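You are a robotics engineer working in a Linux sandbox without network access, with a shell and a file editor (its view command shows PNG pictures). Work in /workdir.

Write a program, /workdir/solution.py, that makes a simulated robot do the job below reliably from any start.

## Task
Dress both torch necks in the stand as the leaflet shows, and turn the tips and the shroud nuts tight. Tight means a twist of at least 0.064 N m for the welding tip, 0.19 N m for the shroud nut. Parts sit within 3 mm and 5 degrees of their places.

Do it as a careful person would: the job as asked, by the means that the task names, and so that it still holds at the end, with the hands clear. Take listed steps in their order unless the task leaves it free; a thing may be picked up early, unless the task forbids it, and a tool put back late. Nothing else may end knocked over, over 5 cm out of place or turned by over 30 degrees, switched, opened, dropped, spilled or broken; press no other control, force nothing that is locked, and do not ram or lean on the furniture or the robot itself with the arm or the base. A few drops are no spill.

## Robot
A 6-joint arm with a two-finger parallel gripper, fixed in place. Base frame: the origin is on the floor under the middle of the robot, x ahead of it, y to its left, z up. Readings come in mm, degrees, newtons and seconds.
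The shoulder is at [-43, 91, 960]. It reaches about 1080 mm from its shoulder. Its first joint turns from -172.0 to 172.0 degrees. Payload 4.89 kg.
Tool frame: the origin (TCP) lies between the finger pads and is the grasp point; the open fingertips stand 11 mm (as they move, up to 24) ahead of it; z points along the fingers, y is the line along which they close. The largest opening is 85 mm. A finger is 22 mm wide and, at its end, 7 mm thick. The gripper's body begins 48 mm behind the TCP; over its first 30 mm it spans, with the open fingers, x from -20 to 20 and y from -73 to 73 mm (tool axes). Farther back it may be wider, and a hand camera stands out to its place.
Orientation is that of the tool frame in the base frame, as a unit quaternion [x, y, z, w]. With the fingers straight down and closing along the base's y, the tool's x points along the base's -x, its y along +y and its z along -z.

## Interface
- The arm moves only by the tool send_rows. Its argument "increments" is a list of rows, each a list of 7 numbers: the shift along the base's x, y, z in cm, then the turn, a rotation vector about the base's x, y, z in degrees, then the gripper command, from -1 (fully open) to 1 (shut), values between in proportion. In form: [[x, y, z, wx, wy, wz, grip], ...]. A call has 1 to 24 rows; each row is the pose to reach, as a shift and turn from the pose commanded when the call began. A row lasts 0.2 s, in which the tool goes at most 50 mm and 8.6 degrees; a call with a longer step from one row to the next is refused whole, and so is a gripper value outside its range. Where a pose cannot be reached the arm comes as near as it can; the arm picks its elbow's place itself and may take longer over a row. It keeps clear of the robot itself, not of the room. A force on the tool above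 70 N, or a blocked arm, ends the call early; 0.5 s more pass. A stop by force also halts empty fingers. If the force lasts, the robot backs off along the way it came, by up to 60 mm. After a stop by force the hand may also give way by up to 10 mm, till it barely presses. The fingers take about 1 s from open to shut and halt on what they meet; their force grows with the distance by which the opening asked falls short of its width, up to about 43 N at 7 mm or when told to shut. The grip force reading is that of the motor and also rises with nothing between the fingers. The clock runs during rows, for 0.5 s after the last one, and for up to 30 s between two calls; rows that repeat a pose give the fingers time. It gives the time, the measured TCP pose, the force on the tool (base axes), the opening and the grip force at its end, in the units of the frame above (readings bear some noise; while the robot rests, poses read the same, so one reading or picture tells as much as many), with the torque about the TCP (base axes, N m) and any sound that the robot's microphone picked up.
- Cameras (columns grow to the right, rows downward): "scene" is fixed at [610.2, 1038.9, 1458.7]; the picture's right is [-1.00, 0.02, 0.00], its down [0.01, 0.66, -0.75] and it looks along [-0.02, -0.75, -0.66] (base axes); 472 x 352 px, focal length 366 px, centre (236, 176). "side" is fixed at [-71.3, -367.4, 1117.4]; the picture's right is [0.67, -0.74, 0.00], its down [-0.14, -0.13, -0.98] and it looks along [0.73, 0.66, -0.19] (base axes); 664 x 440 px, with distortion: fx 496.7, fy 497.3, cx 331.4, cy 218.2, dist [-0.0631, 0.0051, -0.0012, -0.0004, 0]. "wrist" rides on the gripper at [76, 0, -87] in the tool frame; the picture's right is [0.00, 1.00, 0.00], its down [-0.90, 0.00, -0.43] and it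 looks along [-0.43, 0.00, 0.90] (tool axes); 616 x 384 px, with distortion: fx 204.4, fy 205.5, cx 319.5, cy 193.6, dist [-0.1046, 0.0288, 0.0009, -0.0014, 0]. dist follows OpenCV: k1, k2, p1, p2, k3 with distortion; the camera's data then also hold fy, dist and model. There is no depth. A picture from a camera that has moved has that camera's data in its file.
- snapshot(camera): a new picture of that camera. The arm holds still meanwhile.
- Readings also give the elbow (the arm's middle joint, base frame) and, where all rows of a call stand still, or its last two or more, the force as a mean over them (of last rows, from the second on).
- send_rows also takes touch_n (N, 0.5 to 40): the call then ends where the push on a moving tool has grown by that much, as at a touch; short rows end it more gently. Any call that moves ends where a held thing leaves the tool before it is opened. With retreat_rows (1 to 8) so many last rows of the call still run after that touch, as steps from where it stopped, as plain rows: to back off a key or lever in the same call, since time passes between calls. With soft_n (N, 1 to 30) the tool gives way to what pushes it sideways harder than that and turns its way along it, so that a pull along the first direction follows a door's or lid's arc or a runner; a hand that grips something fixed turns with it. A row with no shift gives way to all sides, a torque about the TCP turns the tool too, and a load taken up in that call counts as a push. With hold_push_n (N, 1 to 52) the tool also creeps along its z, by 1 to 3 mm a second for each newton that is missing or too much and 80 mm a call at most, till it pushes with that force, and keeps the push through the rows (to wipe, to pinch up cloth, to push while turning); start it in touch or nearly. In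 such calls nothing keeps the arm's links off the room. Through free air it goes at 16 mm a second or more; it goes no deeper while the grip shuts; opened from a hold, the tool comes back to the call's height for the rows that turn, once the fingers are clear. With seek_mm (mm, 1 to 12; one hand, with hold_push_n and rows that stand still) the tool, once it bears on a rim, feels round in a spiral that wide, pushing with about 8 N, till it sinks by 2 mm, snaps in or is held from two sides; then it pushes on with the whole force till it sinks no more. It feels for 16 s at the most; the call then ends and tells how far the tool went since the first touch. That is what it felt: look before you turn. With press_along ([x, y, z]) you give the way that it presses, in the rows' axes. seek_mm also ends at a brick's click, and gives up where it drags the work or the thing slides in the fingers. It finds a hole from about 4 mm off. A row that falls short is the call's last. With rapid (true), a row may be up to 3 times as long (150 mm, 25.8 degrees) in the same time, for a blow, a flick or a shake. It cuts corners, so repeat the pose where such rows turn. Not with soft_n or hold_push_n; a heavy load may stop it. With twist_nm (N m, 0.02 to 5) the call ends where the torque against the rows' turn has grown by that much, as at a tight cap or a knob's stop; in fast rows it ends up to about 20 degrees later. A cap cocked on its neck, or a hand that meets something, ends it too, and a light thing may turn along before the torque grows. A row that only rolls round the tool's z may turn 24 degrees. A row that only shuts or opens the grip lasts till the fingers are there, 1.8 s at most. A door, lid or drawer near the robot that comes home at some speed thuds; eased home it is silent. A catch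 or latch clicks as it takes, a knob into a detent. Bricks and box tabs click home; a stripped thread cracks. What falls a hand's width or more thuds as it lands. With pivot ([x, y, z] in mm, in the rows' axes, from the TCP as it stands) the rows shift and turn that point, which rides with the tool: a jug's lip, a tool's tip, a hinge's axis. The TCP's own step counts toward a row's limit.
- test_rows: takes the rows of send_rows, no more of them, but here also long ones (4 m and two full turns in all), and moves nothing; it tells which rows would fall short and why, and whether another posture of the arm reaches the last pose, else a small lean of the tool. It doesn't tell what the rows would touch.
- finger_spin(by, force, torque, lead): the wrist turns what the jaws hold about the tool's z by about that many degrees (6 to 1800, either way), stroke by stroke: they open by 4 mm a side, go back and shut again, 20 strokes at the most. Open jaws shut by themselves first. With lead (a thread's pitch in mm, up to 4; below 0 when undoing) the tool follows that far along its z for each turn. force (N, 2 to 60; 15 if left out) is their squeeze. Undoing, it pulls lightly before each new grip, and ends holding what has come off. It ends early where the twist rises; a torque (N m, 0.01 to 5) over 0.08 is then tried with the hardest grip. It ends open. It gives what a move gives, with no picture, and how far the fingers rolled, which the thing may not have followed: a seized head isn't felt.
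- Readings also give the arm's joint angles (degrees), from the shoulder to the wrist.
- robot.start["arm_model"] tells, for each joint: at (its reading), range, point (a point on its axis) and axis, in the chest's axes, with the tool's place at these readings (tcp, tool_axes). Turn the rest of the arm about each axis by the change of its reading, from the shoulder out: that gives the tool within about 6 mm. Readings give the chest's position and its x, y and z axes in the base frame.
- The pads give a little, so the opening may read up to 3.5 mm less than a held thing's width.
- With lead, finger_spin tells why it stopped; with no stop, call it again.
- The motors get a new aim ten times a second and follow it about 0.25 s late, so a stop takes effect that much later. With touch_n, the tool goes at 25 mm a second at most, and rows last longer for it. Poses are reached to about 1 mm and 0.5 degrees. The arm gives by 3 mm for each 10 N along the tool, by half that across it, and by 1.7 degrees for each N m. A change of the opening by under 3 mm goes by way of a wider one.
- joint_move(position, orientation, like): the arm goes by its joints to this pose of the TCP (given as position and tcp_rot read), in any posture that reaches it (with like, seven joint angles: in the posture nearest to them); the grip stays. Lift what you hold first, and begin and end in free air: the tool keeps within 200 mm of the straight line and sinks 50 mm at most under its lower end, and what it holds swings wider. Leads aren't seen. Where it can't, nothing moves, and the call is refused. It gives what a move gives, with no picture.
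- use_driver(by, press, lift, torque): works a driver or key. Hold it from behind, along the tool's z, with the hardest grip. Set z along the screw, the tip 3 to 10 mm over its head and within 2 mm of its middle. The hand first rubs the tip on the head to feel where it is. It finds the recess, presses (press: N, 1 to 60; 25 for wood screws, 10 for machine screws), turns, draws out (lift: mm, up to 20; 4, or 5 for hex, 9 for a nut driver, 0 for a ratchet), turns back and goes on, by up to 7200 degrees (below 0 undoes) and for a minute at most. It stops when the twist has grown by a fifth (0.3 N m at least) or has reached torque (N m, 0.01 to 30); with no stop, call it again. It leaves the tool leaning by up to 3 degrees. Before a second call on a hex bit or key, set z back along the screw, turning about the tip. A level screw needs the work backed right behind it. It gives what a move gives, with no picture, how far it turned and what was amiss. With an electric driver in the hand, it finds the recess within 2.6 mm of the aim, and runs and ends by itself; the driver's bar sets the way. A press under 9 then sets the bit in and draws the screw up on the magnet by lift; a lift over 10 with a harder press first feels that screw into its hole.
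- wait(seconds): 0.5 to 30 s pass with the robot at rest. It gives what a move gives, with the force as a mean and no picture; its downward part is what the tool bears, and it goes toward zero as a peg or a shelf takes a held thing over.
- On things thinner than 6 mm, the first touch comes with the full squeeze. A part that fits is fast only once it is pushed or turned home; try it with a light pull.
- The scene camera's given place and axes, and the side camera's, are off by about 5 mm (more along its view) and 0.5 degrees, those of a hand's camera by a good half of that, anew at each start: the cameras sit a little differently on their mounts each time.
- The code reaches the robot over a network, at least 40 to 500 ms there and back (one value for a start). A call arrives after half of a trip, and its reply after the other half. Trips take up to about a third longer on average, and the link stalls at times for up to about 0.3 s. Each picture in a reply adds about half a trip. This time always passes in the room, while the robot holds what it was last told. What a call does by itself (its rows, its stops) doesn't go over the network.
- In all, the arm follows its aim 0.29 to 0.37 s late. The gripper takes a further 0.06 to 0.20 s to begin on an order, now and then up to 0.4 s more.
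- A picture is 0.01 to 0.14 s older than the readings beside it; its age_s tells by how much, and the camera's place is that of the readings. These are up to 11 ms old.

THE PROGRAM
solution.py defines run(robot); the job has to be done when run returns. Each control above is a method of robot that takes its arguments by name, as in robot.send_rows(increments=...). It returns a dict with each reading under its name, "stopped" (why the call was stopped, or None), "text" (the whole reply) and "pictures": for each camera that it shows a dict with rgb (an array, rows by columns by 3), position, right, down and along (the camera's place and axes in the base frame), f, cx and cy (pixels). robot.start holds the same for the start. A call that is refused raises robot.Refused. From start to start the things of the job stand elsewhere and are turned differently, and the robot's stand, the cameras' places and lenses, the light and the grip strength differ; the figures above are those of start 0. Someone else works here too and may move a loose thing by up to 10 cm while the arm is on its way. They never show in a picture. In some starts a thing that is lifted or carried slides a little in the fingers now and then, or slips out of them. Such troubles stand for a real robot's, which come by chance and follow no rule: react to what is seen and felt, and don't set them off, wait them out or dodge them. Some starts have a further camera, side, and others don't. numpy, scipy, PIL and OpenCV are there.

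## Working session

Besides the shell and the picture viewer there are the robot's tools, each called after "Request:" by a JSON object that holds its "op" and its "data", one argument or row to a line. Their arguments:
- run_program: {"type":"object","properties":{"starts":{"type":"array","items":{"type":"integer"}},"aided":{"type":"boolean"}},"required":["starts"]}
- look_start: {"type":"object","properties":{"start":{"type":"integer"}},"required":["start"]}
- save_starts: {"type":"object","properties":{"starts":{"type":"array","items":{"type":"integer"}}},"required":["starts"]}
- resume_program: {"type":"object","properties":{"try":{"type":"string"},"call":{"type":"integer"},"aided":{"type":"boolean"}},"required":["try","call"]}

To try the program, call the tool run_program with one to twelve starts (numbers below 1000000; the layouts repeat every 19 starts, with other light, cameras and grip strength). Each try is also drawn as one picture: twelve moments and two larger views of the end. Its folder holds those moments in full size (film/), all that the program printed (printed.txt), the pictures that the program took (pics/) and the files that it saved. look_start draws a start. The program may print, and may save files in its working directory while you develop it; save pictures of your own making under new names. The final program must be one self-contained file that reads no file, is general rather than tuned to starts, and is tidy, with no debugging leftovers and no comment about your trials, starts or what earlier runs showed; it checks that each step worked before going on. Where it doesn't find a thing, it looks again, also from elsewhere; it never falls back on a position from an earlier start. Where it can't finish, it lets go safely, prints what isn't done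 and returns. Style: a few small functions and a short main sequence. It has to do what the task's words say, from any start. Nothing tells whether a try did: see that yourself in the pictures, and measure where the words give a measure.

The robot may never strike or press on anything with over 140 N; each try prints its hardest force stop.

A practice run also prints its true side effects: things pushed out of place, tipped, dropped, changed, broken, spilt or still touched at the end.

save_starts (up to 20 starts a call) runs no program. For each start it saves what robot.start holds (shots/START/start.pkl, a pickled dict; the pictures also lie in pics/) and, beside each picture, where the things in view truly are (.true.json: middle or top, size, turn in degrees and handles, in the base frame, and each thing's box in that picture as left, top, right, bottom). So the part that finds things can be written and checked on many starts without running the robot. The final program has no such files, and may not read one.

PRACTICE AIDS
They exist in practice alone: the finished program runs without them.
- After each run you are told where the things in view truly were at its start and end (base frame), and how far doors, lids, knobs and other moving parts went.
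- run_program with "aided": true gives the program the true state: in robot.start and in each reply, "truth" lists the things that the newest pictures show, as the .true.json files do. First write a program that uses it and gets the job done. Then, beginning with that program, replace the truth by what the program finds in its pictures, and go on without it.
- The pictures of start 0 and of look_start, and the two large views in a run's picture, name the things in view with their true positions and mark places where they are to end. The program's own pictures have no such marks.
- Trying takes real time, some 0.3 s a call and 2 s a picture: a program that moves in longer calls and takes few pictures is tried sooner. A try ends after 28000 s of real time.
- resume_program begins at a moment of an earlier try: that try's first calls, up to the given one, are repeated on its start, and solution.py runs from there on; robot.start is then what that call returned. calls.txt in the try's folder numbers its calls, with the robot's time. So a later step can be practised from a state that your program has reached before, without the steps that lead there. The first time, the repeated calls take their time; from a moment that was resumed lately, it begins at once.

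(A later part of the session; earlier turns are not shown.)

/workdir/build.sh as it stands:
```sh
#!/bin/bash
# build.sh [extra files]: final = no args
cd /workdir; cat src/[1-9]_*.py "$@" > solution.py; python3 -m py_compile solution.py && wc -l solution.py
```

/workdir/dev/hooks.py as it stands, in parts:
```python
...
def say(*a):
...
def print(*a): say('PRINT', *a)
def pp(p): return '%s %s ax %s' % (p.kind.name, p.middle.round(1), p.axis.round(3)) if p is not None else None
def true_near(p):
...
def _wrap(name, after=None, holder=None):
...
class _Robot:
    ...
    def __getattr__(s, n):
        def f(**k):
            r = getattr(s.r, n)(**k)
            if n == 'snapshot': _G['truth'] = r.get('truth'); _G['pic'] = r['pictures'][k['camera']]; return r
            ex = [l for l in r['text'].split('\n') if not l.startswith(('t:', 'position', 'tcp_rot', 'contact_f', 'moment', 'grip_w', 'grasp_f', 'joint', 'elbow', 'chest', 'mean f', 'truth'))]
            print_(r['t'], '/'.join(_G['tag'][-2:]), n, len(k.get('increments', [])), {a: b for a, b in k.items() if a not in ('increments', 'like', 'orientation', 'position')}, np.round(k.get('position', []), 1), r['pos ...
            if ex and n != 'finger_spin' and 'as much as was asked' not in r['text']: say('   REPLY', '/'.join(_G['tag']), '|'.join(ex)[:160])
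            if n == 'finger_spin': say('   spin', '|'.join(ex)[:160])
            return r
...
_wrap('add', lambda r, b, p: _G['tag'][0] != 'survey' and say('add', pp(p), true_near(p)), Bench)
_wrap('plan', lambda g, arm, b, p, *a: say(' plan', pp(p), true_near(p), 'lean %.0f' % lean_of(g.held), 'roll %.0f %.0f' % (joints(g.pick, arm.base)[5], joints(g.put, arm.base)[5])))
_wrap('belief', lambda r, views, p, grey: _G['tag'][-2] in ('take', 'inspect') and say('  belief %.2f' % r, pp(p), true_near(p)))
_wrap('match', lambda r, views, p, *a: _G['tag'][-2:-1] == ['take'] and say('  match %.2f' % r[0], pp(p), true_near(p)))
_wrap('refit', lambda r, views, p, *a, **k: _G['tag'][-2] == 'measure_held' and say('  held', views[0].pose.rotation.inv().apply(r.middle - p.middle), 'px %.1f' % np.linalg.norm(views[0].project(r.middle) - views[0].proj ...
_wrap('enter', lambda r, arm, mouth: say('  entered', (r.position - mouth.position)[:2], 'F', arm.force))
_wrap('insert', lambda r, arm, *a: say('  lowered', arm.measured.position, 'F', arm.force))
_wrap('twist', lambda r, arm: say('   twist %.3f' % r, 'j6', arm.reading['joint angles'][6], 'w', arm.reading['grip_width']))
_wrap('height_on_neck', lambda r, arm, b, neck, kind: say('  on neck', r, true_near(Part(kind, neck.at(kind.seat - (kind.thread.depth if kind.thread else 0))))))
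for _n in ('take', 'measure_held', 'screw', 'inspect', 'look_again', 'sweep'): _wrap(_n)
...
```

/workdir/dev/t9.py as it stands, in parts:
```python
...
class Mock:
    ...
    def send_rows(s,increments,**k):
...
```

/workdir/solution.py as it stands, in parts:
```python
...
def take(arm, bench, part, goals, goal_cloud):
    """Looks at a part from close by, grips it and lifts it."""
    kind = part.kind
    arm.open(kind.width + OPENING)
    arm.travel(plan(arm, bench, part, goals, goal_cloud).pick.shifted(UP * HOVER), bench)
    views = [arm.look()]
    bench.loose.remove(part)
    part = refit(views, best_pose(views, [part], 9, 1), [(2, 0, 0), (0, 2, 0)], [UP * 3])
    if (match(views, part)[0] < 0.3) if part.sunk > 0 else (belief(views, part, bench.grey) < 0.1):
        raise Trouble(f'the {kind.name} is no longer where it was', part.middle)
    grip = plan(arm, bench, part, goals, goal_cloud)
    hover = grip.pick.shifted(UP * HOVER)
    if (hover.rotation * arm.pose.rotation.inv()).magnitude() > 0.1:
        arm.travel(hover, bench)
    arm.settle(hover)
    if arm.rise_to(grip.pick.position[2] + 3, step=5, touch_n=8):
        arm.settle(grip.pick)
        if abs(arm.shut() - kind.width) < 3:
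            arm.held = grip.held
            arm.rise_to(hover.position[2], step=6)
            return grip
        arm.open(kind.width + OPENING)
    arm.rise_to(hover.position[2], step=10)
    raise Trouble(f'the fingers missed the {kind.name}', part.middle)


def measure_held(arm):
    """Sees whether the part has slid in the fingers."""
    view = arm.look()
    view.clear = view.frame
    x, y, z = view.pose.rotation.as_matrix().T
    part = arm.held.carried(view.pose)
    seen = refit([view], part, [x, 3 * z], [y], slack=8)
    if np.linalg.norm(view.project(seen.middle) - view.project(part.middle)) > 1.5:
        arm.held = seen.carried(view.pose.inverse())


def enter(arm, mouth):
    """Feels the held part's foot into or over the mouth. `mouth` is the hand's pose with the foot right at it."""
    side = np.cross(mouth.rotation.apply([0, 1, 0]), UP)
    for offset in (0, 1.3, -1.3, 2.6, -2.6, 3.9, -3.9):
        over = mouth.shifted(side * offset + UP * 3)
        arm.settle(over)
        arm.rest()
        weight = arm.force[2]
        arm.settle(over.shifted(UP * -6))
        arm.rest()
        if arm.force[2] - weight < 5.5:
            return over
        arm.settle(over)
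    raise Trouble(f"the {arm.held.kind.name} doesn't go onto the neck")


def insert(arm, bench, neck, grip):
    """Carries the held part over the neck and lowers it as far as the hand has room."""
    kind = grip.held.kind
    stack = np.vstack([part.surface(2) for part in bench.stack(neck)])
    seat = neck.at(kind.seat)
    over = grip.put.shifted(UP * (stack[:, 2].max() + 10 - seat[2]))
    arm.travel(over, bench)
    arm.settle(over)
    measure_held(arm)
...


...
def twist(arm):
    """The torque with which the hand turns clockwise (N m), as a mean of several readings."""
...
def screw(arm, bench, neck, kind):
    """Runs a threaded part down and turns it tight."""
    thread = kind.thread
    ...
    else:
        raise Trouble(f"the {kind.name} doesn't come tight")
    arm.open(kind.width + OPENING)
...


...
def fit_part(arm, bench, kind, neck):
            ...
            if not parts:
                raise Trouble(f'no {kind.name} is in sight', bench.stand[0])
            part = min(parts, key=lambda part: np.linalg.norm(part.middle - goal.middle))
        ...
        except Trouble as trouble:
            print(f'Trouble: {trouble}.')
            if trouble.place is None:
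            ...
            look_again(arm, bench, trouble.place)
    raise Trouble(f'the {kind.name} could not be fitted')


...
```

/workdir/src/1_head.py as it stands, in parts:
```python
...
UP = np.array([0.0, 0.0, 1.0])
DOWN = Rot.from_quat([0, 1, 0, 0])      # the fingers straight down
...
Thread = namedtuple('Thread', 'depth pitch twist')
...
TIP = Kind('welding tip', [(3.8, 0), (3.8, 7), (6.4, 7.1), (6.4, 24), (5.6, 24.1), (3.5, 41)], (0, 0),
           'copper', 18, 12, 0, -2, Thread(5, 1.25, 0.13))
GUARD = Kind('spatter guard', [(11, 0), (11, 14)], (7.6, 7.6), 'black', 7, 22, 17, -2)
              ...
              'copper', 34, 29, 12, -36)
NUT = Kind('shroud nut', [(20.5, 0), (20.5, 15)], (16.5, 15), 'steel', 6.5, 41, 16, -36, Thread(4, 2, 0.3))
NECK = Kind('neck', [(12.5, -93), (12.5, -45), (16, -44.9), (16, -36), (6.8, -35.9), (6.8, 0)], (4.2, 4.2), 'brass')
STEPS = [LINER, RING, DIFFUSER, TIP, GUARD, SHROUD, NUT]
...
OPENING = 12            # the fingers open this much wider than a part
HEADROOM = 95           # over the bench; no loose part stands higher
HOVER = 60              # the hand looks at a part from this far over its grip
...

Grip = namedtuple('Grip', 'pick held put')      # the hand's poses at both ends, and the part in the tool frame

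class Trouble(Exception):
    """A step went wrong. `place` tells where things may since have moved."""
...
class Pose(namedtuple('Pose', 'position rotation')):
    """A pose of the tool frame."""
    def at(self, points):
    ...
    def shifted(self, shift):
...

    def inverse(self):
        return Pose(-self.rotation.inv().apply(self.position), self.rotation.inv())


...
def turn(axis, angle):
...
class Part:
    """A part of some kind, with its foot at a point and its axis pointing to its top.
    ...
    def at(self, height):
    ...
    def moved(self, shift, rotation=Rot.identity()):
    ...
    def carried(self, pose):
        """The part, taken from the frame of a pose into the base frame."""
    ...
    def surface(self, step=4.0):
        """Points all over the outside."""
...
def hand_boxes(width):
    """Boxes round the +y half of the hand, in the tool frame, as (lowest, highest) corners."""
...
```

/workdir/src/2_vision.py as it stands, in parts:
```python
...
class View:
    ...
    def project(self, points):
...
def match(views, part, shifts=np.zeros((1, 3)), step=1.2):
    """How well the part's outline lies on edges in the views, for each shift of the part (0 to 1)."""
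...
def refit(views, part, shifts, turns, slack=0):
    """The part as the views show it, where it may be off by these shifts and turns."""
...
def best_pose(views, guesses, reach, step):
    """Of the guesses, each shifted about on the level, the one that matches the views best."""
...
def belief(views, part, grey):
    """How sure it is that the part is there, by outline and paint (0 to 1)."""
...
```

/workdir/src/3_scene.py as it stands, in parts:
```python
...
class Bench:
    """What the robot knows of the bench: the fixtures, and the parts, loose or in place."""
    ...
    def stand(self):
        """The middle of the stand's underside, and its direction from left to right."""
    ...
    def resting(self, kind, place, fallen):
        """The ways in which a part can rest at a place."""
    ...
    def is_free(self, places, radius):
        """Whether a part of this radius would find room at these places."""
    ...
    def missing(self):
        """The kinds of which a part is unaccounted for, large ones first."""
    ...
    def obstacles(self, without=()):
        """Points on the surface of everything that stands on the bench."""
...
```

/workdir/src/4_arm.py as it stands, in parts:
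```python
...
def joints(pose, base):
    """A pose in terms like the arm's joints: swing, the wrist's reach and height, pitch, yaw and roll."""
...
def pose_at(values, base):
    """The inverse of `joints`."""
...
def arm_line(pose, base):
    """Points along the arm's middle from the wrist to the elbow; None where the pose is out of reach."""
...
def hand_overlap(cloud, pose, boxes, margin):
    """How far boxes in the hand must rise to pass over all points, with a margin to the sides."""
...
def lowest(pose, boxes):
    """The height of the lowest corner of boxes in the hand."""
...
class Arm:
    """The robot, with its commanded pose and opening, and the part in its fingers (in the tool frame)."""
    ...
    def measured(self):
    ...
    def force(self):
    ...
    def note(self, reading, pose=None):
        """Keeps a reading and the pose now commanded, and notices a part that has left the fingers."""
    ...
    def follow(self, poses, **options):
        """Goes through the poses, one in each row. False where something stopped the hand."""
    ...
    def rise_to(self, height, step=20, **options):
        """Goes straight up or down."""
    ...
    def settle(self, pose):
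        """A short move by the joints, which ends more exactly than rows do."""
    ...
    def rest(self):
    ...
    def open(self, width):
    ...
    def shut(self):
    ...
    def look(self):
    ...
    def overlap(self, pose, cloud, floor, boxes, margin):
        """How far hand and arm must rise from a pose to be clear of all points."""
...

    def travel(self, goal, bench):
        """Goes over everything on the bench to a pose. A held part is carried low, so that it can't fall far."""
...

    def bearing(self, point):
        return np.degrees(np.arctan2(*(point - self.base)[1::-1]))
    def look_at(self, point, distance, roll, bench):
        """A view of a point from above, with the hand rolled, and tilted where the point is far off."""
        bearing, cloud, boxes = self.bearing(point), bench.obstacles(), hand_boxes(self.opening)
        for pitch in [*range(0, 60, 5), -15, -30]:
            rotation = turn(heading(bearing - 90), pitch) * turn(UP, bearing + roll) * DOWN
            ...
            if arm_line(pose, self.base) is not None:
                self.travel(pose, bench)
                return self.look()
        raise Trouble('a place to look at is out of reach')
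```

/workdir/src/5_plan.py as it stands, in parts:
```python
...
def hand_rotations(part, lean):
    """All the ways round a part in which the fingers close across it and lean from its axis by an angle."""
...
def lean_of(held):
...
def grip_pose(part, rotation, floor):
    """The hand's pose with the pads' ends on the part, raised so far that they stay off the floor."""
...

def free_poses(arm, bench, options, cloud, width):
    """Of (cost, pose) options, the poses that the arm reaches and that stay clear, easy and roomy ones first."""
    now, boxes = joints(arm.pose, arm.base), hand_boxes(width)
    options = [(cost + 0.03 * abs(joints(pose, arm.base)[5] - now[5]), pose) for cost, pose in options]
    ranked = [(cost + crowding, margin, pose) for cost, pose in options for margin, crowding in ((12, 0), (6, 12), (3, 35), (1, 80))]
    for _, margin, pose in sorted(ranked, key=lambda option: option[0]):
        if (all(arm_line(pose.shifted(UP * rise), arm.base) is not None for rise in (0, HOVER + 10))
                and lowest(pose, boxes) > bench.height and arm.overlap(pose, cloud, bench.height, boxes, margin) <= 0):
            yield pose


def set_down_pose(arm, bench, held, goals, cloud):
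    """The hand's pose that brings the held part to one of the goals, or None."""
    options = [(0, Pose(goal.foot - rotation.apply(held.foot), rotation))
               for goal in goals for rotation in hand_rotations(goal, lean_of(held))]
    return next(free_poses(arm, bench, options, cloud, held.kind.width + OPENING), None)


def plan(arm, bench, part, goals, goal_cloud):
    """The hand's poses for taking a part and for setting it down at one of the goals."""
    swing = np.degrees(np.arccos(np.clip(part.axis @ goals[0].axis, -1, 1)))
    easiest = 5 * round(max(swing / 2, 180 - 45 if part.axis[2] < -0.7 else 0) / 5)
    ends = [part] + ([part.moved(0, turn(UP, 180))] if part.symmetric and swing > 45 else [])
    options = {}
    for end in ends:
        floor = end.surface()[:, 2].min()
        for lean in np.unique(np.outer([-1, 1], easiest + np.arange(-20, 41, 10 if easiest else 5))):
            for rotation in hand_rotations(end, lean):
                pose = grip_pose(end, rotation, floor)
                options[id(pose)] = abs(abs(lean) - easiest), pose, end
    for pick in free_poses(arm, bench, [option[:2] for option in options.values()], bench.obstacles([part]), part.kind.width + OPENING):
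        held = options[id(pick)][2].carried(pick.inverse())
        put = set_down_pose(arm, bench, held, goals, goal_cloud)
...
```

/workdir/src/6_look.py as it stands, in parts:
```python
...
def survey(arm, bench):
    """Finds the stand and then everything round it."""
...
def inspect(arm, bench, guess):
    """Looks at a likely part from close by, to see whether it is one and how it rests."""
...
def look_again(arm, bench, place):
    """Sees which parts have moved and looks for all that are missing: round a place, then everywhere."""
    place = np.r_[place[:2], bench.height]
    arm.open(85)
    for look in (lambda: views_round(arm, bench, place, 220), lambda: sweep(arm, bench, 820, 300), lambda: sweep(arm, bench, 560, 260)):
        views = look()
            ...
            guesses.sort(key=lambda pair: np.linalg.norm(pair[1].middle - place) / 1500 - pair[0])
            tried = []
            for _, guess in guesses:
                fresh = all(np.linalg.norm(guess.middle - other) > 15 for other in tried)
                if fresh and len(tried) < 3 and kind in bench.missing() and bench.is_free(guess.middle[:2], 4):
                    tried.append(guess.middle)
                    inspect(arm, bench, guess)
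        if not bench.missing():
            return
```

View /tmp/a.png

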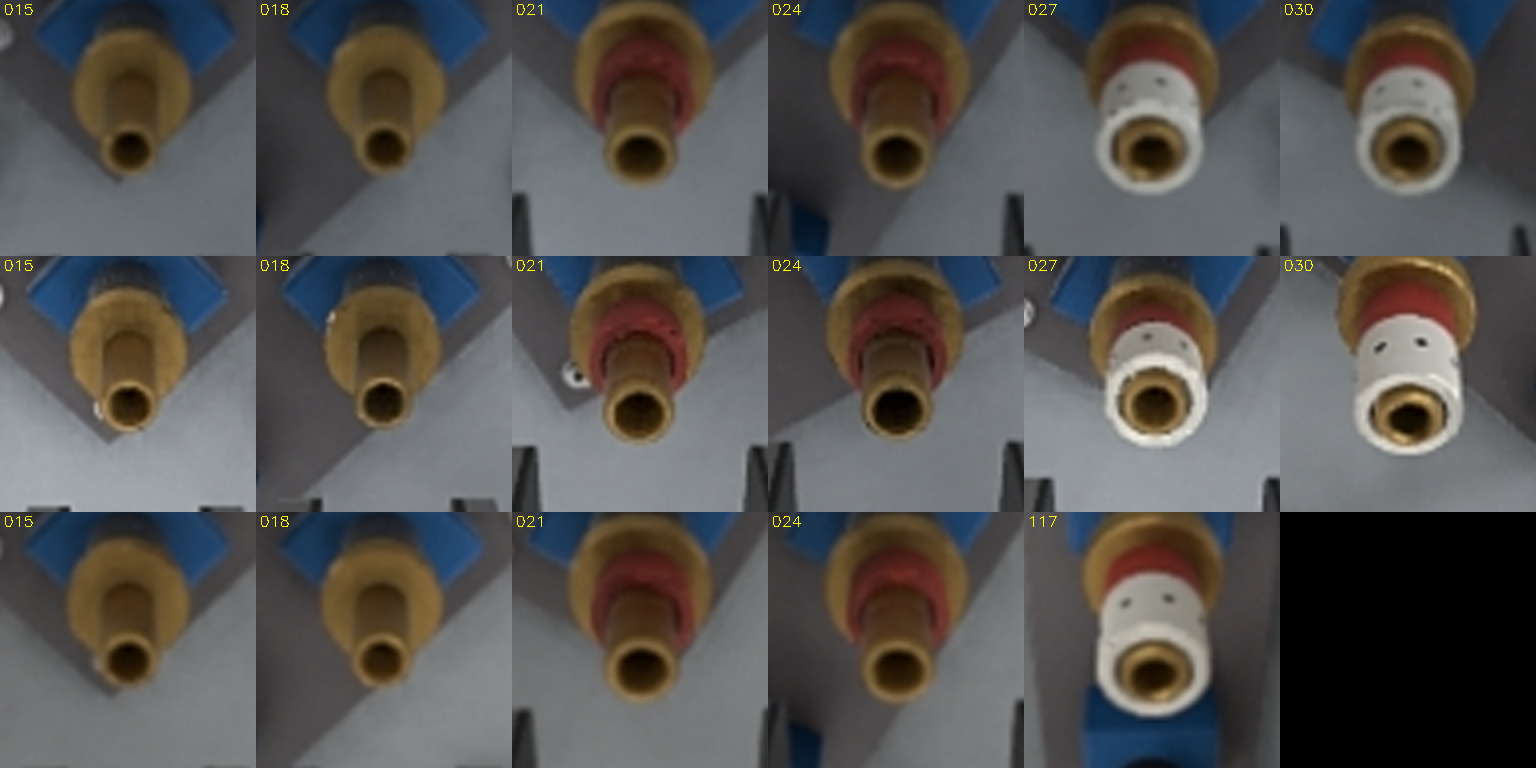

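```bash
cd /workdir && python3 - <<'E'
p='src/4_arm.py'; s=open(p).read()
a=s.index("    def travel(self"); b=s.index("    def bearing(self")
s=s[:a]+'''    def travel(self, goal, bench, opening=None):
        """Goes over everything on the bench to a pose. A held part is carried low, so that it can't fall far."""
        cloud, boxes = bench.obstacles(), hand_boxes(self.reading['grip_width'])
        if self.held:
            boxes = np.vstack([boxes, [[self.held.surface().min(0), self.held.surface().max(0)]]])
        elif opening is not None:
            boxes = np.vstack([boxes, hand_boxes(opening)])
        start, end = joints(self.pose, self.base), joints(goal, self.base)
        count = int(np.linalg.norm((end - start) * [14, 1, 1, 5, 5, 3.5]) / 8) + 2
        poses = [pose_at(values, self.base) for values in np.linspace(start, end, count)]
        floor = bench.height + (25 if self.held else HEADROOM)
        heights = np.array([pose.position[2] + max(self.overlap(pose, cloud, bench.height, boxes, 18) + 14,
                                                   floor - lowest(pose, boxes)) for pose in poses])
        heights[[0, -1]] = np.maximum(heights[[0, -1]], [self.pose.position[2], goal.position[2]])
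        if not self.held:
            heights = np.minimum(np.maximum.accumulate(heights), np.maximum.accumulate(heights[::-1])[::-1])
        heights = (heights - 16 * np.abs(np.arange(count)[:, None] - np.arange(count))).max(1)
        way, step = np.cumsum(np.hypot(8, np.diff(heights))), 15 if self.held else 23
        route = [poses[i + 1].at_height(heights[i + 1]) for i in np.searchsorted(way, [*np.arange(step, way[-1], step), way[-1], way[-1]])]
        arrived = self.rise_to(heights[0], step=8 if self.held else 20)
        if arrived and opening not in (None, self.opening):
            self.open(opening)
        if not (arrived and self.follow(route) and self.rise_to(goal.position[2], step)):
            raise Trouble('the hand was stopped on its way', self.pose.position)

'''+s[b:]
s=s.replace('''        bearing, cloud, boxes = self.bearing(point), bench.obstacles(), hand_boxes(self.opening)
''','''        bearing, cloud, boxes = self.bearing(point), bench.obstacles(), hand_boxes(85)
''').replace('''                self.travel(pose, bench)
                return self.look()
        raise Trouble('a place to look at is out of reach')
''','''                self.travel(pose, bench, 85)
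                break
        return self.look()
''').replace('''        """A view of a point from above, with the hand rolled, and tilted where the point is far off."""''','''        """A view of a point from above, with the hand rolled, and tilted where the point is far off."""''')
open(p,'w').write(s)

p='src/1_head.py'; s=open(p).read()
s=s.replace('''    def inverse(self):''','''    def at_height(self, height):
        return Pose(np.r_[self.position[:2], height], self.rotation)

    def inverse(self):''')
s=s.replace('''Grip = namedtuple('Grip', 'pick held put')      # the hand's poses at both ends, and the part in the tool frame''',
'''# A way to move a part: where it lies, the hand's pose there, the part in the tool frame, and the same at the goal.
Grip = namedtuple('Grip', 'part pick held goal put')''')
s=s.replace("Thread(5, 1.25, 0.13)","Thread(5, 1.25, 0.15)").replace("Thread(4, 2, 0.3)","Thread(4, 2, 0.32)")
open(p,'w').write(s)

p='src/5_plan.py'; s=open(p).read()
a=s.index("def free_poses(")
s=s[:a]+'''def free_poses(arm, bench, options, cloud, width):
    """Of (cost, part, pose) options, those that the arm reaches and that stay clear, easy and roomy ones first."""
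    roll, boxes = joints(arm.pose, arm.base)[5], hand_boxes(width)
    options = [(cost + 0.03 * abs(joints(pose, arm.base)[5] - roll), part, pose) for cost, part, pose in options]
    ranked = [(cost + crowding, margin, part, pose) for cost, part, pose in options
              for margin, crowding in ((12, 0), (6, 12), (3, 35), (1, 80))]
    for _, margin, part, pose in sorted(ranked, key=lambda option: option[0]):
        if (all(arm_line(pose.shifted(UP * rise), arm.base) is not None for rise in (0, HOVER + 10))
                and lowest(pose, boxes) > bench.height and arm.overlap(pose, cloud, bench.height, boxes, margin) <= 0):
            yield part, pose


def plan(arm, bench, part, goals, goal_cloud):
    """A grip with which the hand can both take a part and set it down at one of the goals."""
    width = part.kind.width + OPENING
    swing = np.degrees(np.arccos(np.clip(part.axis @ goals[0].axis, -1, 1)))
    easiest = 135 if part.axis[2] < -0.7 else 5 * round(swing / 10)
    ends = [part] + ([part.moved(0, turn(UP, 180))] if part.symmetric and swing > 45 else [])
    floor = part.surface()[:, 2].min()
    picks = [(abs(abs(lean) - easiest), end, grip_pose(end, rotation, floor)) for end in ends
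             for lean in np.unique(np.outer([-1, 1], easiest + np.arange(-20, 41, 10 if easiest else 5)))
             for rotation in hand_rotations(end, lean)]
    for end, pick in free_poses(arm, bench, picks, bench.obstacles([part]), width):
        held = end.carried(pick.inverse())
        puts = [(0, goal, Pose(goal.foot - rotation.apply(held.foot), rotation))
                for goal in goals for rotation in hand_rotations(goal, lean_of(held))]
        for goal, put in free_poses(arm, bench, puts, goal_cloud, width):
            return Grip(end, pick, held, goal, put)
    raise Trouble(f'there is no room to grip the {part.kind.name}', part.middle)


'''
open(p,'w').write(s)

p='src/6_look.py'; s=open(p).read()
s=s.replace('''    place = np.r_[place[:2], bench.height]
    arm.open(85)
''','''    place, tried = np.r_[place[:2], bench.height], []
''').replace('''            tried = []
            for _, guess in guesses:
                fresh = all(np.linalg.norm(guess.middle - other) > 15 for other in tried)
                if fresh and len(tried) < 3 and kind in bench.missing() and bench.is_free(guess.middle[:2], 4):
                    tried.append(guess.middle)
                    inspect(arm, bench, guess)
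''','''            limit = len(tried) + 3
            for _, guess in guesses:
                fresh = all(other.kind is not kind or np.linalg.norm(guess.middle - other.middle) > 15 for other in tried)
                if fresh and len(tried) < limit and kind in bench.missing() and bench.is_free(guess.middle[:2], 4):
                    tried.append(guess)
                    inspect(arm, bench, guess)
''')
open(p,'w').write(s)
E
cat > src/7_steps.py <<'E'
# ---------------------------------------------------------------- handling a part

def reach_down(arm, bench, pose, opening=None):
    """Comes down on a pose from above, gently. False where the hand meets something."""
    hover = pose.shifted(UP * HOVER)
    if (hover.rotation * arm.pose.rotation.inv()).magnitude() > 0.1 or np.linalg.norm(hover.position - arm.pose.position) > 15:
        arm.travel(hover, bench, opening)
    arm.settle(hover)
    if not arm.rise_to(pose.position[2] + 3, step=5, touch_n=8):
        return False
    arm.settle(pose)
    return True


def let_go(arm, kind):
    arm.open(kind.width + OPENING)
    arm.rise_to(arm.pose.position[2] + HOVER, step=8)


def take(arm, bench, part, goals, goal_cloud):
    """Looks at a part from close by and grips it."""
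    kind = part.kind
    arm.travel(plan(arm, bench, part, goals, goal_cloud).pick.shifted(UP * HOVER), bench, kind.width + OPENING)
    views = [arm.look()]
    bench.loose.remove(part)
    part = refit(views, best_pose(views, [part], 9, 1), [(2, 0, 0), (0, 2, 0)], [UP * 3])
    if (match(views, part)[0] < 0.3) if part.sunk > 0 else (belief(views, part, bench.grey) < 0.1):
        raise Trouble(f'the {kind.name} is no longer where it was', part.middle)
    bench.loose.append(part)
    grip = plan(arm, bench, part, goals, goal_cloud)
    gripped = reach_down(arm, bench, grip.pick) and abs(arm.shut() - kind.width) < 3
    bench.loose.remove(part)
    if not gripped:
        let_go(arm, kind)
        raise Trouble(f'the fingers missed the {kind.name}', part.middle)
    arm.held = grip.held
    return grip


def put_down(arm, bench, part, pose):
    """Leaves the held part on the bench."""
    reach_down(arm, bench, pose.shifted(UP))
    let_go(arm, part.kind)
    bench.loose.append(part)


def measure_held(arm):
    """Sees whether the part has slid in the fingers."""
    view = arm.look()
    view.clear = view.frame
    x, y, z = view.pose.rotation.as_matrix().T
    part = arm.held.carried(view.pose)
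    seen = refit([view], part, [x, 3 * z], [y], slack=8)
    if np.linalg.norm(view.project(seen.middle) - view.project(part.middle)) > 1.5:
        arm.held = seen.carried(view.pose.inverse())


def enter(arm, mouth):
    """Feels the held part's foot into or over the mouth. `mouth` is the hand's pose with the foot right at it."""
    side = np.cross(mouth.rotation.apply([0, 1, 0]), UP)
    for offset in (0, 1.3, -1.3, 2.6, -2.6, 3.9, -3.9):
        over = mouth.shifted(side * offset + UP * 3)
        arm.settle(over)
        arm.rest()
        weight = arm.force[2]
        arm.settle(over.shifted(UP * -6))
        arm.rest()
        if arm.force[2] - weight < 5.5:
            return over
        arm.settle(over)
    return None


def insert(arm, bench, neck, grip):
    """Carries the held part over the neck and lowers it as far as the hand has room."""
    kind = grip.held.kind
    stack = np.vstack([part.surface(2) for part in bench.stack(neck)])
    seat = neck.at(kind.seat)
    over = grip.put.shifted(UP * (stack[:, 2].max() + 10 - seat[2]))
    arm.travel(over, bench)
    arm.settle(over)
    measure_held(arm)
    rotation = over.rotation * turn([0, 1, 0], lean_of(arm.held) - lean_of(grip.held))
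    put = Pose(seat - rotation.apply(arm.held.foot), rotation)
    depth = put.position[2] + max(hand_overlap(stack, put, hand_boxes(kind.width), 1.5) + 1.2, -0.5)
    line = enter(arm, put.shifted(UP * (kind.mouth - kind.seat)))
    for _ in range(3 if line else 0):
        if arm.pose.position[2] < depth + 1.5 or arm.rise_to(depth, step=3, touch_n=8) or arm.pose.position[2] < depth + 4:
            return
        arm.settle(line.at_height(arm.pose.position[2]))
    put_down(arm, bench, grip.part, grip.pick)
    raise Trouble(f"the {kind.name} doesn't go onto the neck", grip.part.middle)


def tighten(arm, twist):
    """Turns the gripped part slowly clockwise. True once the torque has grown by the twist."""
    arm.follow([Pose(arm.pose.position, turn(UP, -angle) * arm.pose.rotation) for angle in np.arange(0.5, 30.1, 0.5)], twist_nm=twist)
    return 'torque' in (arm.reading['stopped'] or '')


def screw(arm, bench, neck, kind):
    """Runs a threaded part down and turns it tight."""
    thread = kind.thread
    stack = np.vstack([part.surface(2) for part in bench.stack(neck)])
    rotation = turn(UP, arm.bearing(neck.foot) + 100) * DOWN
    poses = [grip_pose(Part(kind, neck.at(kind.seat - down)), rotation, 0) for down in (0, thread.depth)]
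    start, end = (pose.shifted(UP * max(hand_overlap(stack, pose, hand_boxes(kind.width), 1.5) + 1.2, 0)) for pose in poses)
    lead = thread.pitch * (start.position[2] - end.position[2]) / thread.depth
    if not (arm.held and abs(lean_of(arm.held)) < 2):
        if arm.held:
            let_go(arm, kind)
        reach_down(arm, bench, start, kind.width + OPENING)
    arm.held = None
    for _ in range(4):
        arm.note(arm.robot.finger_spin(by=900, force=15, torque=0.5 * thread.twist, **({'lead': lead} if lead > 0.5 else {})))
        if 'twist' in (arm.reading['stopped'] or ''):
            arm.open(kind.width + OPENING)
            arm.settle(end)
            if abs(arm.shut() - kind.width) < 3 and tighten(arm, thread.twist):
                return let_go(arm, kind)
    let_go(arm, kind)
    raise Trouble(f"the {kind.name} doesn't come tight", neck.foot)


def seen_on_neck(arm, bench, seated):
    """The part as it shows on the neck, at its seat or above it; None where it isn't there."""
    views = [arm.look()]
    part = max((seated.moved(UP * rise) for rise in np.arange(-2, 40, 0.5)), key=lambda part: belief(views, part, bench.grey))
    return part if belief(views, part, bench.grey) > 0.1 else None


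def fit_part(arm, bench, kind, neck):
    """Puts one part of a kind on a neck."""
    goal = Part(kind, neck.at(kind.seat))
    parts = [part for part in bench.loose if part.kind is kind]
    if not parts:
        raise Trouble(f'no {kind.name} is in sight', bench.stand[0])
    part = min(parts, key=lambda part: np.linalg.norm(part.middle - goal.middle))
    if part.axis[2] < -0.7:
        sides = [way for way in bench.resting(kind, part.middle[:2], fallen=True) if abs(way.axis[2]) < 0.5]
        grip = take(arm, bench, part, sides, bench.obstacles([part]))
        put_down(arm, bench, grip.goal, grip.put)
        part = grip.goal
    insert(arm, bench, neck, take(arm, bench, part, [goal], bench.obstacles(bench.stack(neck))))
    if kind.thread:
        screw(arm, bench, neck, kind)
        goal = goal.moved(-UP * kind.thread.depth)
    else:
        let_go(arm, kind)
    seen_on_neck(arm, bench, goal)
    bench.placed.append(goal)


def persist(arm, bench, kind, neck):
    """Fits a part, looking about and trying again after each mishap."""
    for _ in range(8):
        try:
            return fit_part(arm, bench, kind, neck)
        except Trouble as trouble:
            print(f'Trouble: {trouble}.')
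            look_again(arm, bench, trouble.place)
    raise Trouble(f'the {kind.name} could not be fitted')


def run(robot):
    arm, bench = Arm(robot), Bench()
    survey(arm, bench)
    for kind in STEPS:
        for neck in bench.necks:
            persist(arm, bench, kind, neck)
    arm.rise_to(arm.pose.position[2] + 40)


E
python3 - <<'E'
p='/workdir/dev/hooks.py'; s=open(p).read()
import re
s=s.replace("_wrap('twist', lambda r, arm: say('   twist %.3f' % r, 'j6', arm.reading['joint angles'][6], 'w', arm.reading['grip_width']))","_wrap('tighten', lambda r, arm, t: say('   tighten', r, 'M', arm.reading['moment'], 'j6', arm.reading['joint angles'][6], 'w', arm.reading['grip_width'], arm.reading['stopped']))")
a=s.index("_wrap('height_on_neck'"); b=s.index("\n",a)
s=s[:a]+"_wrap('seen_on_neck', lambda r, arm, b, g: say('  on neck', r and (r.foot[2] - g.foot[2]).round(1), 'belief %.2f' % _G['maxb'], true_near(g)))"+s[b:]
s=s.replace("_wrap('belief', lambda r, views, p, grey: _G","_wrap('belief', lambda r, views, p, grey: _G.update(maxb=r) or _G")
s=s.replace("_wrap('enter', lambda r, arm, mouth: say('  entered', (r.position - mouth.position)[:2], 'F', arm.force))","_wrap('enter', lambda r, arm, mouth: say('  entered', r and (r.position - mouth.position)[:2], 'F', arm.force))")
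s=s.replace("_wrap('match', lambda r, views, p, *a: _G['tag'][-2:-1] == ['take'] and say","_wrap('match', lambda r, views, p, *a: _G['tag'][-2:-1] == ['take'] and not a and say")
s=s.replace("if n == 'finger_spin': say('   spin', '|'.join(ex)[:160])","if n == 'finger_spin': say('   spin', '|'.join(ex)[:160], r['stopped'], r['position'])")
s=s.replace("_wrap('plan', lambda g, arm, b, p, *a: say(' plan', pp(p), true_near(p),","_wrap('plan', lambda g, arm, b, p, *a: say(' plan',")
open(p,'w').write(s)
E
./build.sh dev/hooks.py
```

```text
1135 solution.py
```

Request:
{"op": "run_program", "data": {
  "starts": [0,42,41],
  "aided": true
}}

```text
start 0: the program ran to its end; ended at 1292 s after 421 calls; force stops 0; side effects: none; picture: runs/017_start0/film.png
truly, at the start (base frame, mm): neck liner middle [783.0, 133.0, 772.0], turned -100.0 degrees; insulator ring middle [703.0, 456.0, 747.0], turned -88.0 degrees; gas diffuser middle [823.0, 457.0, 750.0], turned 125.0 degrees; spatter guard middle [623.0, 614.0, 747.0], turned 158.0 degrees; gas shroud middle [658.0, 51.0, 776.0], turned 113.0 degrees; neck liner middle [776.0, 89.0, 772.0], turned -100.0 degrees; insulator ring middle [579.0, 495.0, 747.0], turned -117.0 degrees; gas diffuser middle [909.0, 380.0, 750.0], turned -148.0 degrees; spatter guard middle [854.0, 538.0, 747.0], turned -115.0 degrees; gas shroud middle [637.0, 158.0, 776.0], turned 102.0 degrees; welding tip middle [768.0, 44.0, 802.0], turned -10.0 degrees; shroud nut middle [710.0, 238.0, 748.0], turned -173.0 degrees; welding tip middle [760.0, 0.0, 802.0], turned -10.0 degrees; shroud nut middle [867.0, -111.0, 748.0], turned -176.0 degrees
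truly, at the end (base frame, mm): neck liner middle [820.0, 360.0, 840.0], turned -103.0 degrees; insulator ring middle [820.0, 360.0, 847.0], turned -103.0 degrees; gas diffuser middle [820.0, 240.0, 864.0], turned 110.0 degrees; spatter guard middle [820.0, 240.0, 881.0], turned 129.0 degrees; gas shroud middle [820.0, 239.0, 876.0], turned 63.0 degrees; neck liner middle [820.0, 240.0, 840.0], turned -93.0 degrees; insulator ring middle [820.0, 239.0, 847.0], turned -147.0 degrees; gas diffuser middle [820.0, 360.0, 864.0], turned -163.0 degrees; spatter guard middle [820.0, 360.0, 881.0], turned -128.0 degrees; gas shroud middle [820.0, 360.0, 876.0], turned 45.0 degrees; welding tip middle [820.0, 360.0, 890.0], turned 15.0 degrees; shroud nut middle [820.0, 360.0, 841.0], turned -89.0 degrees; welding tip middle [820.0, 240.0, 890.0], turned 15.0 degrees; shroud nut middle [820.0, 240.0, 841.0], turned -38.0 degrees; tip holder middle [772.0, 67.0, 764.0], turned -100.0 degrees; leaflet middle [1088.0, 273.0, 873.0], turned -95.0 degrees

start 42: the program ran to its end; ended at 1256 s after 420 calls; force stops 0; side effects: none; picture: runs/017_start42/film.png
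truly, at the start (base frame, mm): neck liner middle [839.0, 235.0, 772.0], turned -107.0 degrees; insulator ring middle [623.0, 449.0, 747.0], turned -6.0 degrees; gas diffuser middle [762.0, 702.0, 750.0], turned -89.0 degrees; spatter guard middle [760.0, 623.0, 747.0], turned 5.0 degrees; gas shroud middle [531.0, 76.0, 776.0], turned -42.0 degrees; neck liner middle [826.0, 192.0, 772.0], turned -107.0 degrees; insulator ring middle [525.0, 532.0, 747.0], turned 108.0 degrees; gas diffuser middle [751.0, 552.0, 750.0], turned -110.0 degrees; spatter guard middle [564.0, 604.0, 747.0], turned -112.0 degrees; gas shroud middle [638.0, -4.0, 776.0], turned 81.0 degrees; welding tip middle [813.0, 149.0, 802.0], turned -17.0 degrees; shroud nut middle [660.0, 248.0, 748.0], turned -114.0 degrees; welding tip middle [800.0, 106.0, 802.0], turned -17.0 degrees; shroud nut middle [807.0, 18.0, 748.0], turned 131.0 degrees
truly, at the end (base frame, mm): neck liner middle [720.0, 460.0, 840.0], turned -91.0 degrees; insulator ring middle [720.0, 460.0, 847.0], turned -6.0 degrees; gas diffuser middle [720.0, 340.0, 864.0], turned -104.0 degrees; spatter guard middle [720.0, 460.0, 881.0], turned -9.0 degrees; gas shroud middle [720.0, 460.0, 876.0], turned -102.0 degrees; neck liner middle [720.0, 340.0, 840.0], turned -92.0 degrees; insulator ring middle [720.0, 340.0, 847.0], turned 93.0 degrees; gas diffuser middle [720.0, 460.0, 864.0], turned -110.0 degrees; spatter guard middle [720.0, 340.0, 881.0], turned -142.0 degrees; gas shroud middle [720.0, 340.0, 876.0], turned 26.0 degrees; welding tip middle [720.0, 460.0, 890.0], turned 1.0 degrees; shroud nut middle [720.0, 460.0, 841.0], turned 78.0 degrees; welding tip middle [720.0, 340.0, 890.0], turned 0.0 degrees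; shroud nut middle [720.0, 340.0, 841.0], turned -85.0 degrees; tip holder middle [819.0, 171.0, 764.0], turned -107.0 degrees; leaflet middle [997.0, 382.0, 873.0], turned -90.0 degrees

start 41: the program ran to its end; ended at 1212 s after 416 calls; force stops 0; side effects: none; picture: runs/017_start41/film.png
truly, at the start (base frame, mm): neck liner middle [941.0, 36.0, 772.0], turned -94.0 degrees; insulator ring middle [761.0, 346.0, 747.0], turned -62.0 degrees; gas diffuser middle [634.0, 481.0, 750.0], turned 159.0 degrees; spatter guard middle [678.0, 297.0, 747.0], turned -119.0 degrees; gas shroud middle [720.0, -4.0, 776.0], turned 5.0 degrees; neck liner middle [938.0, -9.0, 772.0], turned -94.0 degrees; insulator ring middle [958.0, 488.0, 747.0], turned 99.0 degrees; gas diffuser middle [688.0, 193.0, 750.0], turned -48.0 degrees; spatter guard middle [904.0, 282.0, 747.0], turned 45.0 degrees; gas shroud middle [569.0, 2.0, 776.0], turned 8.0 degrees; welding tip middle [935.0, -54.0, 802.0], turned -4.0 degrees; shroud nut middle [814.0, -184.0, 748.0], turned -178.0 degrees; welding tip middle [932.0, -99.0, 802.0], turned -4.0 degrees; shroud nut middle [887.0, -255.0, 748.0], turned -17.0 degrees
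truly, at the end (base frame, mm): neck liner middle [820.0, 260.0, 840.0], turned -96.0 degrees; insulator ring middle [820.0, 260.0, 847.0], turned -63.0 degrees; gas diffuser middle [820.0, 140.0, 864.0], turned 128.0 degrees; spatter guard middle [820.0, 140.0, 881.0], turned -135.0 degrees; gas shroud middle [820.0, 260.0, 876.0], turned -102.0 degrees; neck liner middle [820.0, 140.0, 840.0], turned -93.0 degrees; insulator ring middle [820.0, 140.0, 847.0], turned 72.0 degrees; gas diffuser middle [820.0, 260.0, 864.0], turned -47.0 degrees; spatter guard middle [820.0, 260.0, 881.0], turned 45.0 degrees; gas shroud middle [820.0, 140.0, 876.0], turned -22.0 degrees; welding tip middle [820.0, 260.0, 890.0], turned 15.0 degrees; shroud nut middle [820.0, 260.0, 841.0], turned -58.0 degrees; welding tip middle [820.0, 140.0, 890.0], turned 15.0 degrees; shroud nut middle [820.0, 140.0, 841.0], turned 120.0 degrees; tip holder middle [936.0, -32.0, 764.0], turned -94.0 degrees; leaflet middle [1079.0, 201.0, 873.0], turned -91.0 degrees
```

```bash
cd /workdir && awk '/## welding tip/{f=1} f' runs/017_start0/log.txt | grep -v " plan" | cut -c1-210; grep -hE "PRINT|add|on neck" runs/017_start41/log.txt | cut -c1-150
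```

```text
 406.9 ## welding tip real 407
 416.9   match 0.44 welding tip [767.9  44.5 801.6] ax [0. 0. 1.] TRUE d=[-0.1  0.5 -0.4] tilt 0
 445.6   entered [0. 0.] F [1.94 1.91 1.23]
 445.6   lowered [820.  360.3 911.3] F [1.94 1.91 1.23]
 445.6    spin fingers rolled: 900.0|strokes: 6 None [820.1, 359.8, 908.5]
 498.5    spin fingers rolled: 515.0|strokes: 5|stopped: the twist at the wrist rose to the torque asked for the twist at the wrist rose to the torque asked for [819.9, 360.0, 906.3]
 552.7    REPLY screw/tighten stopped in row 16: the torque grew by the amount asked; the commanded pose is now the measured one
 557.3    tighten True M [0.0, -0.01, 0.0] j6 -102.6 w 13.1 stopped in row 16: the torque grew by the amount asked; the commanded pose is now the measured one
 562.7   on neck -0.5 belief 0.36 TRUE d=[-0.3 -0.3 -0.3] tilt 0
 562.7 ## welding tip real 548
 575.5   match 0.44 welding tip [759.4   0.5 801.6] ax [0. 0. 1.] TRUE d=[-0.6  0.5 -0.4] tilt 0
 601.6   entered [0. 0.] F [-2.66  1.24  2.63]
 601.6   lowered [819.6 240.5 911.9] F [-2.66  1.24  2.63]
 601.6    spin fingers rolled: 900.0|strokes: 6 None [820.1, 239.8, 909.2]
 654.8    spin fingers rolled: 508.0|strokes: 6|stopped: the twist at the wrist rose to the torque asked for the twist at the wrist rose to the torque asked for [820.5, 240.4, 907.0]
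 709.4    REPLY screw/tighten stopped in row 9: the torque grew by the amount asked; the commanded pose is now the measured one
 712.1    tighten True M [0.02, 0.01, 0.0] j6 -106.8 w 13.7 stopped in row 9: the torque grew by the amount asked; the commanded pose is now the measured one
 717.5   on neck -1.5 belief 0.32 TRUE d=[-0.1 -0.2 -0.3] tilt 0
 717.5 ## spatter guard real 683
 733.4   belief 0.58 spatter guard [853.  538.3 747.2] ax [0. 0. 1.] TRUE d=[-1.   0.3  0.2] tilt 0
 760.1   entered [0. 0.] F [-1.02  0.09  4.94]
 765.0   lowered [815.8 360.9 902.4] F [-2.7  2.7  1.8]
 770.8   on neck 3.0 belief 0.46 TRUE d=[-0.3 -0.3  0.2] tilt 0
 770.8 ## spatter guard real 739
 780.9   belief 0.62 spatter guard [622.  613.5 747.2] ax [0. 0. 1.] TRUE d=[-1.  -0.5  0.2] tilt 0
 812.6   entered [0. 0.] F [-0.46  0.22 -0.31]
 814.7   lowered [819.6 240.  900.4] F [0.4 1.9 0.9]
 819.8   on neck 0.0 belief 0.41 TRUE d=[-0.1 -0.2  0.2] tilt 0
 819.8 ## gas shroud real 791
 831.5   belief 0.57 gas shroud [635.9 158.5 776.7] ax [0. 0. 1.] TRUE d=[-1.1  0.5  0.7] tilt 0
 860.3   entered [0. 0.] F [ 0.09  0.05 -1.32]
 864.4   lowered [819.6 359.6 893.2] F [ 0.1 -0.7  0.6]
 869.7   on neck 1.0 belief 0.46 TRUE d=[-0.3 -0.3  0.7] tilt 0
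 869.7 ## gas shroud real 852
 885.2   belief 0.54 gas shroud [657.1  51.  776.7] ax [0. 0. 1.] TRUE d=[-0.9 -0.   0.7] tilt 0
 913.6   entered [0. 0.] F [-0.14  0.26 -1.42]
 917.7   lowered [820.4 240.  892.8] F [ 0.4  0.5 -0.8]
 923.1   on neck 1.0 belief 0.45 TRUE d=[-1.1 -0.2  0.7] tilt 0
 923.1 ## shroud nut real 913
 934.9   belief 0.62 shroud nut [709.2 237.9 747.7] ax [0. 0. 1.] TRUE d=[-0.8 -0.1 -0.3] tilt 0
 962.8   entered [0. 0.] F [-0.02 -0.04 -0.95]
 966.8   lowered [819.7 359.4 866.4] F [-0.4  0.2  0.4]
 966.8    spin fingers rolled: 886.0|strokes: 9|stopped: the twist at the wrist rose to the torque asked for the twist at the wrist rose to the torque asked for [820.0, 360.0, 864.9]
1067.1    tighten False M [-0.01, 0.0, 0.03] j6 -79.5 w 40.9 None
1067.1    spin fingers rolled: 329.0|strokes: 4|stopped: the twist at the wrist rose to the torque asked for the twist at the wrist rose to the torque asked for [821.0, 359.6, 865.4]
1103.3    REPLY screw/tighten stopped in row 4: the torque grew by the amount asked; the commanded pose is now the measured one
1104.9    tighten True M [-0.01, -0.01, 0.0] j6 -108.7 w 40.0 stopped in row 4: the torque grew by the amount asked; the commanded pose is now the measured one
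1110.0   on neck -2.0 belief 0.29 TRUE d=[-0.3 -0.3  2.7] tilt 0
1110.0 ## shroud nut real 1099
1126.4   belief 0.63 shroud nut [ 867.1 -110.5  747.7] ax [0. 0. 1.] TRUE d=[ 0.1  0.5 -0.3] tilt 0
1155.0   entered [0. 0.] F [-0.33  0.06 -0.64]
1159.1   lowered [820.5 240.  865.9] F [ 0.5  1.  -0.6]
1159.1    spin fingers rolled: 900.0|strokes: 7 None [819.9, 239.9, 865.1]
1226.3    spin fingers rolled: 351.0|strokes: 7|stopped: the twist at the wrist rose to the torque asked for the twist at the wrist rose to the torque asked for [819.8, 240.1, 865.1]
1282.5    REPLY screw/tighten stopped in row 4: the torque grew by the amount asked; the commanded pose is now the measured one
1284.1    tighten True M [-0.01, -0.02, -0.03] j6 -109.0 w 40.9 stopped in row 4: the torque grew by the amount asked; the commanded pose is now the measured one
1289.5   on neck -1.0 belief 0.22 TRUE d=[-0.1 -0.2  2.7] tilt 0
1291.8 END real 1272
 164.9   on neck 9.0 belief 0.30 TRUE d=[-0.3  0.3  0.3] tilt 0
 205.7   on neck 8.5 belief 0.32 TRUE d=[-0.3  0.3  0.3] tilt 0
 246.0   on neck -1.5 belief 0.31 TRUE d=[-0.3  0.3  0.3] tilt 0
 290.2   on neck 8.0 belief 0.39 TRUE d=[-0.3  0.3  0.3] tilt 0
 329.2   on neck 0.5 belief 0.60 TRUE d=[-0.3  0.3  0.3] tilt 0
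 372.7   on neck 0.5 belief 0.66 TRUE d=[-0.3  0.3  0.3] tilt 0
 520.2   on neck -1.5 belief 0.39 TRUE d=[-0.3  0.3 -0.2] tilt 0
 668.5   on neck -2.0 belief 0.31 TRUE d=[-0.3  0.3 -0.2] tilt 0
 712.0   on neck -0.5 belief 0.46 TRUE d=[-0.3  0.3  0.3] tilt 0
 753.9   on neck 0.0 belief 0.44 TRUE d=[-0.3  0.3  0.3] tilt 0
 800.0   on neck -0.5 belief 0.47 TRUE d=[-1.3  0.3  0.8] tilt 0
 847.6   on neck 0.0 belief 0.43 TRUE d=[-0.3  0.3  0.8] tilt 0
1028.0   on neck -2.0 belief 0.30 TRUE d=[-0.3  0.3  2.8] tilt 0
1210.0   on neck -2.0 belief 0.37 TRUE d=[-0.3  0.3  2.8] tilt 0
```

View /workdir/runs/017_start0/film.png

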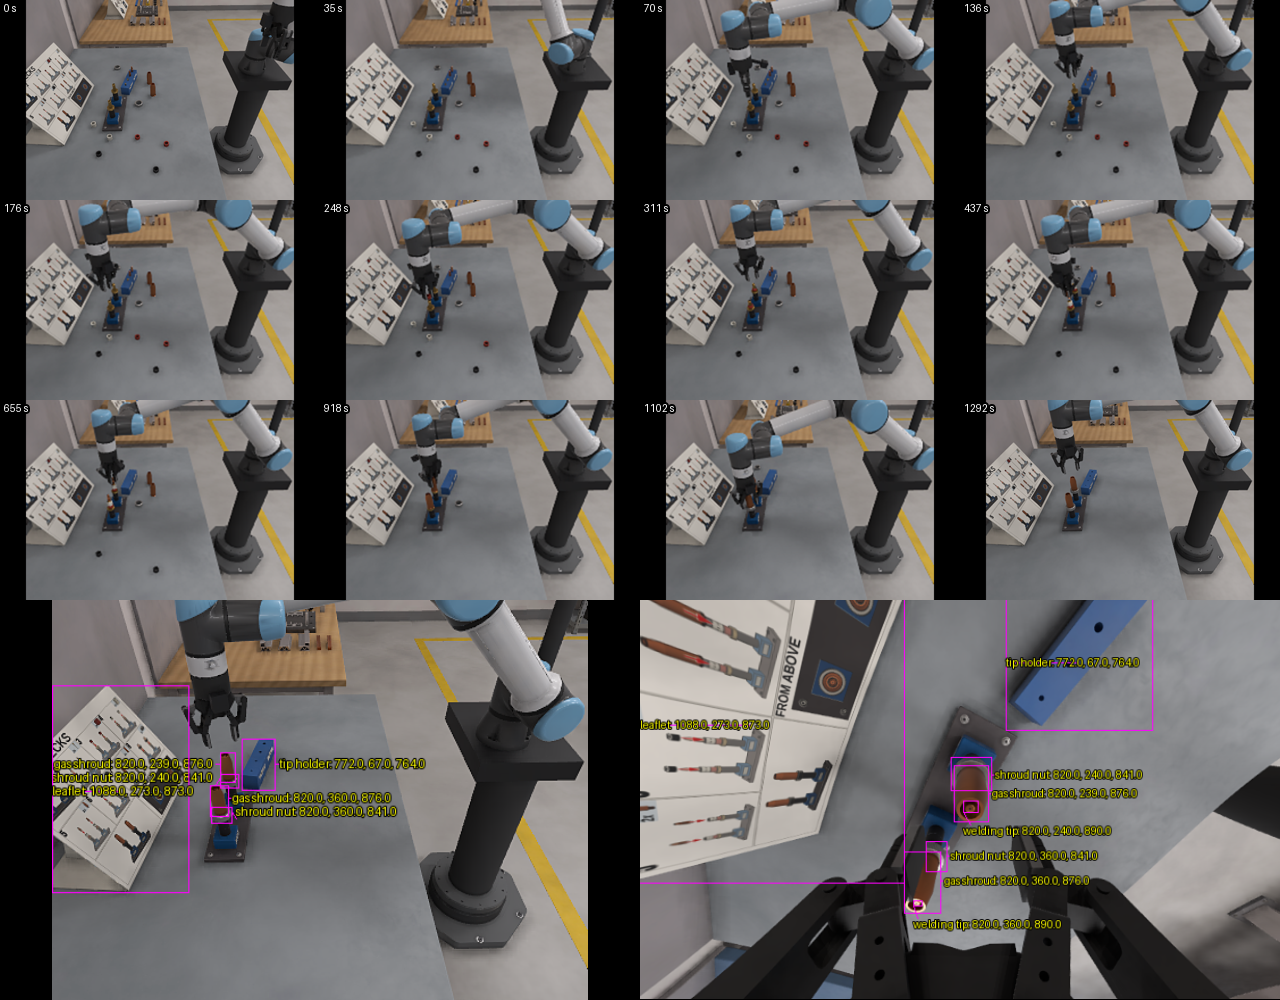

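```bash
cd /workdir && tail -n 12 runs/017_start0/calls.txt | cut -c1-150; grep -n "finger_spin" runs/017_start0/calls.txt | cut -c1-120; cat > solution.py <<'E'
import numpy as np
def run(robot):
    out=[]
    for k in range(14):
        r=robot.send_rows(increments=[[0,0,0,0,0,-0.5,1]])
        out.append((k, r['moment'][2], r['joint angles'][6], r['grip_width'], r['grasp_force'], [l for l in r['text'].split('\n') if 'heard' in l or 'stopped' in l]))
        print(out[-1])
        if r['moment'][2]>1.0: break
E
```

```text
410 1159.1 s send_rows
411 1226.3 s finger_spin
412 1278.2 s finger_spin
413 1279.6 s send_rows
414 1280.9 s joint_move
415 1282.5 s send_rows
416 1284.1 s send_rows
417 1285.8 s send_rows
418 1288.3 s send_rows
419 1289.5 s wait
420 1289.7 s snapshot
421 1291.8 s send_rows
210:210 498.5 s finger_spin
211:211 545.3 s finger_spin
239:239 654.8 s finger_spin
240:240 703.0 s finger_spin
373:373 1043.8 s finger_spin
380:380 1096.1 s finger_spin
411:411 1226.3 s finger_spin
412:412 1278.2 s finger_spin
```

```bash
cd /workdir && python3 - <<'E'
p='src/7_steps.py'; s=open(p).read()
a=s.index("def tighten("); b=s.index("def screw(")
s=s[:a]+'''def tighten(arm, twist):
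    """Turns the gripped part on in small steps. True once the wrist reads the twist."""
    for _ in range(45):
        arm.follow([Pose(arm.pose.position, turn(UP, -0.6) * arm.pose.rotation)])
        if arm.reading['moment'][2] > twist:
            return True
    return False


'''+s[b:]
s=s.replace("torque=0.5 * thread.twist","torque=0.55 * thread.twist")
open(p,'w').write(s)
p='src/1_head.py'; s=open(p).read()
s=s.replace("Thread(5, 1.25, 0.15)","Thread(5, 1.25, 0.14)").replace("Thread(4, 2, 0.32)","Thread(6.5, 2, 0.3)")
open(p,'w').write(s)
p='dev/hooks.py'; s=open(p).read()
s=s.replace("if ex and n != 'finger_spin'","if _G['tag'][-1:] == ['tighten']: _G.setdefault('ramp', []).append(r['moment'][2])\n            if ex and n != 'finger_spin'")
s=s.replace("'M', arm.reading['moment'], 'j6', arm.reading['joint angles'][6], 'w', arm.reading['grip_width'], arm.reading['stopped']))","len(_G['ramp']), _G.pop('ramp')[-9:], 'w', arm.reading['grip_width']))")
s=s.replace("say('   spin', '|'.join(ex)[:160], r['stopped'], r['position'])","say('   spin', '|'.join(ex)[:70], r['position'])")
open(p,'w').write(s)
E
cat > dev/over.py <<'E'
_tighten = tighten
def tighten(arm, twist):
    r = _tighten(arm, twist)
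    if r and twist > 0.2 and arm.reading['t'] > _G.setdefault('firstnut', arm.reading['t']) and arm.measured.position[0] > 800: _tighten(arm, 0.9)
    return r
E
./build.sh dev/hooks.py dev/over.py
```

```text
1144 solution.py
```

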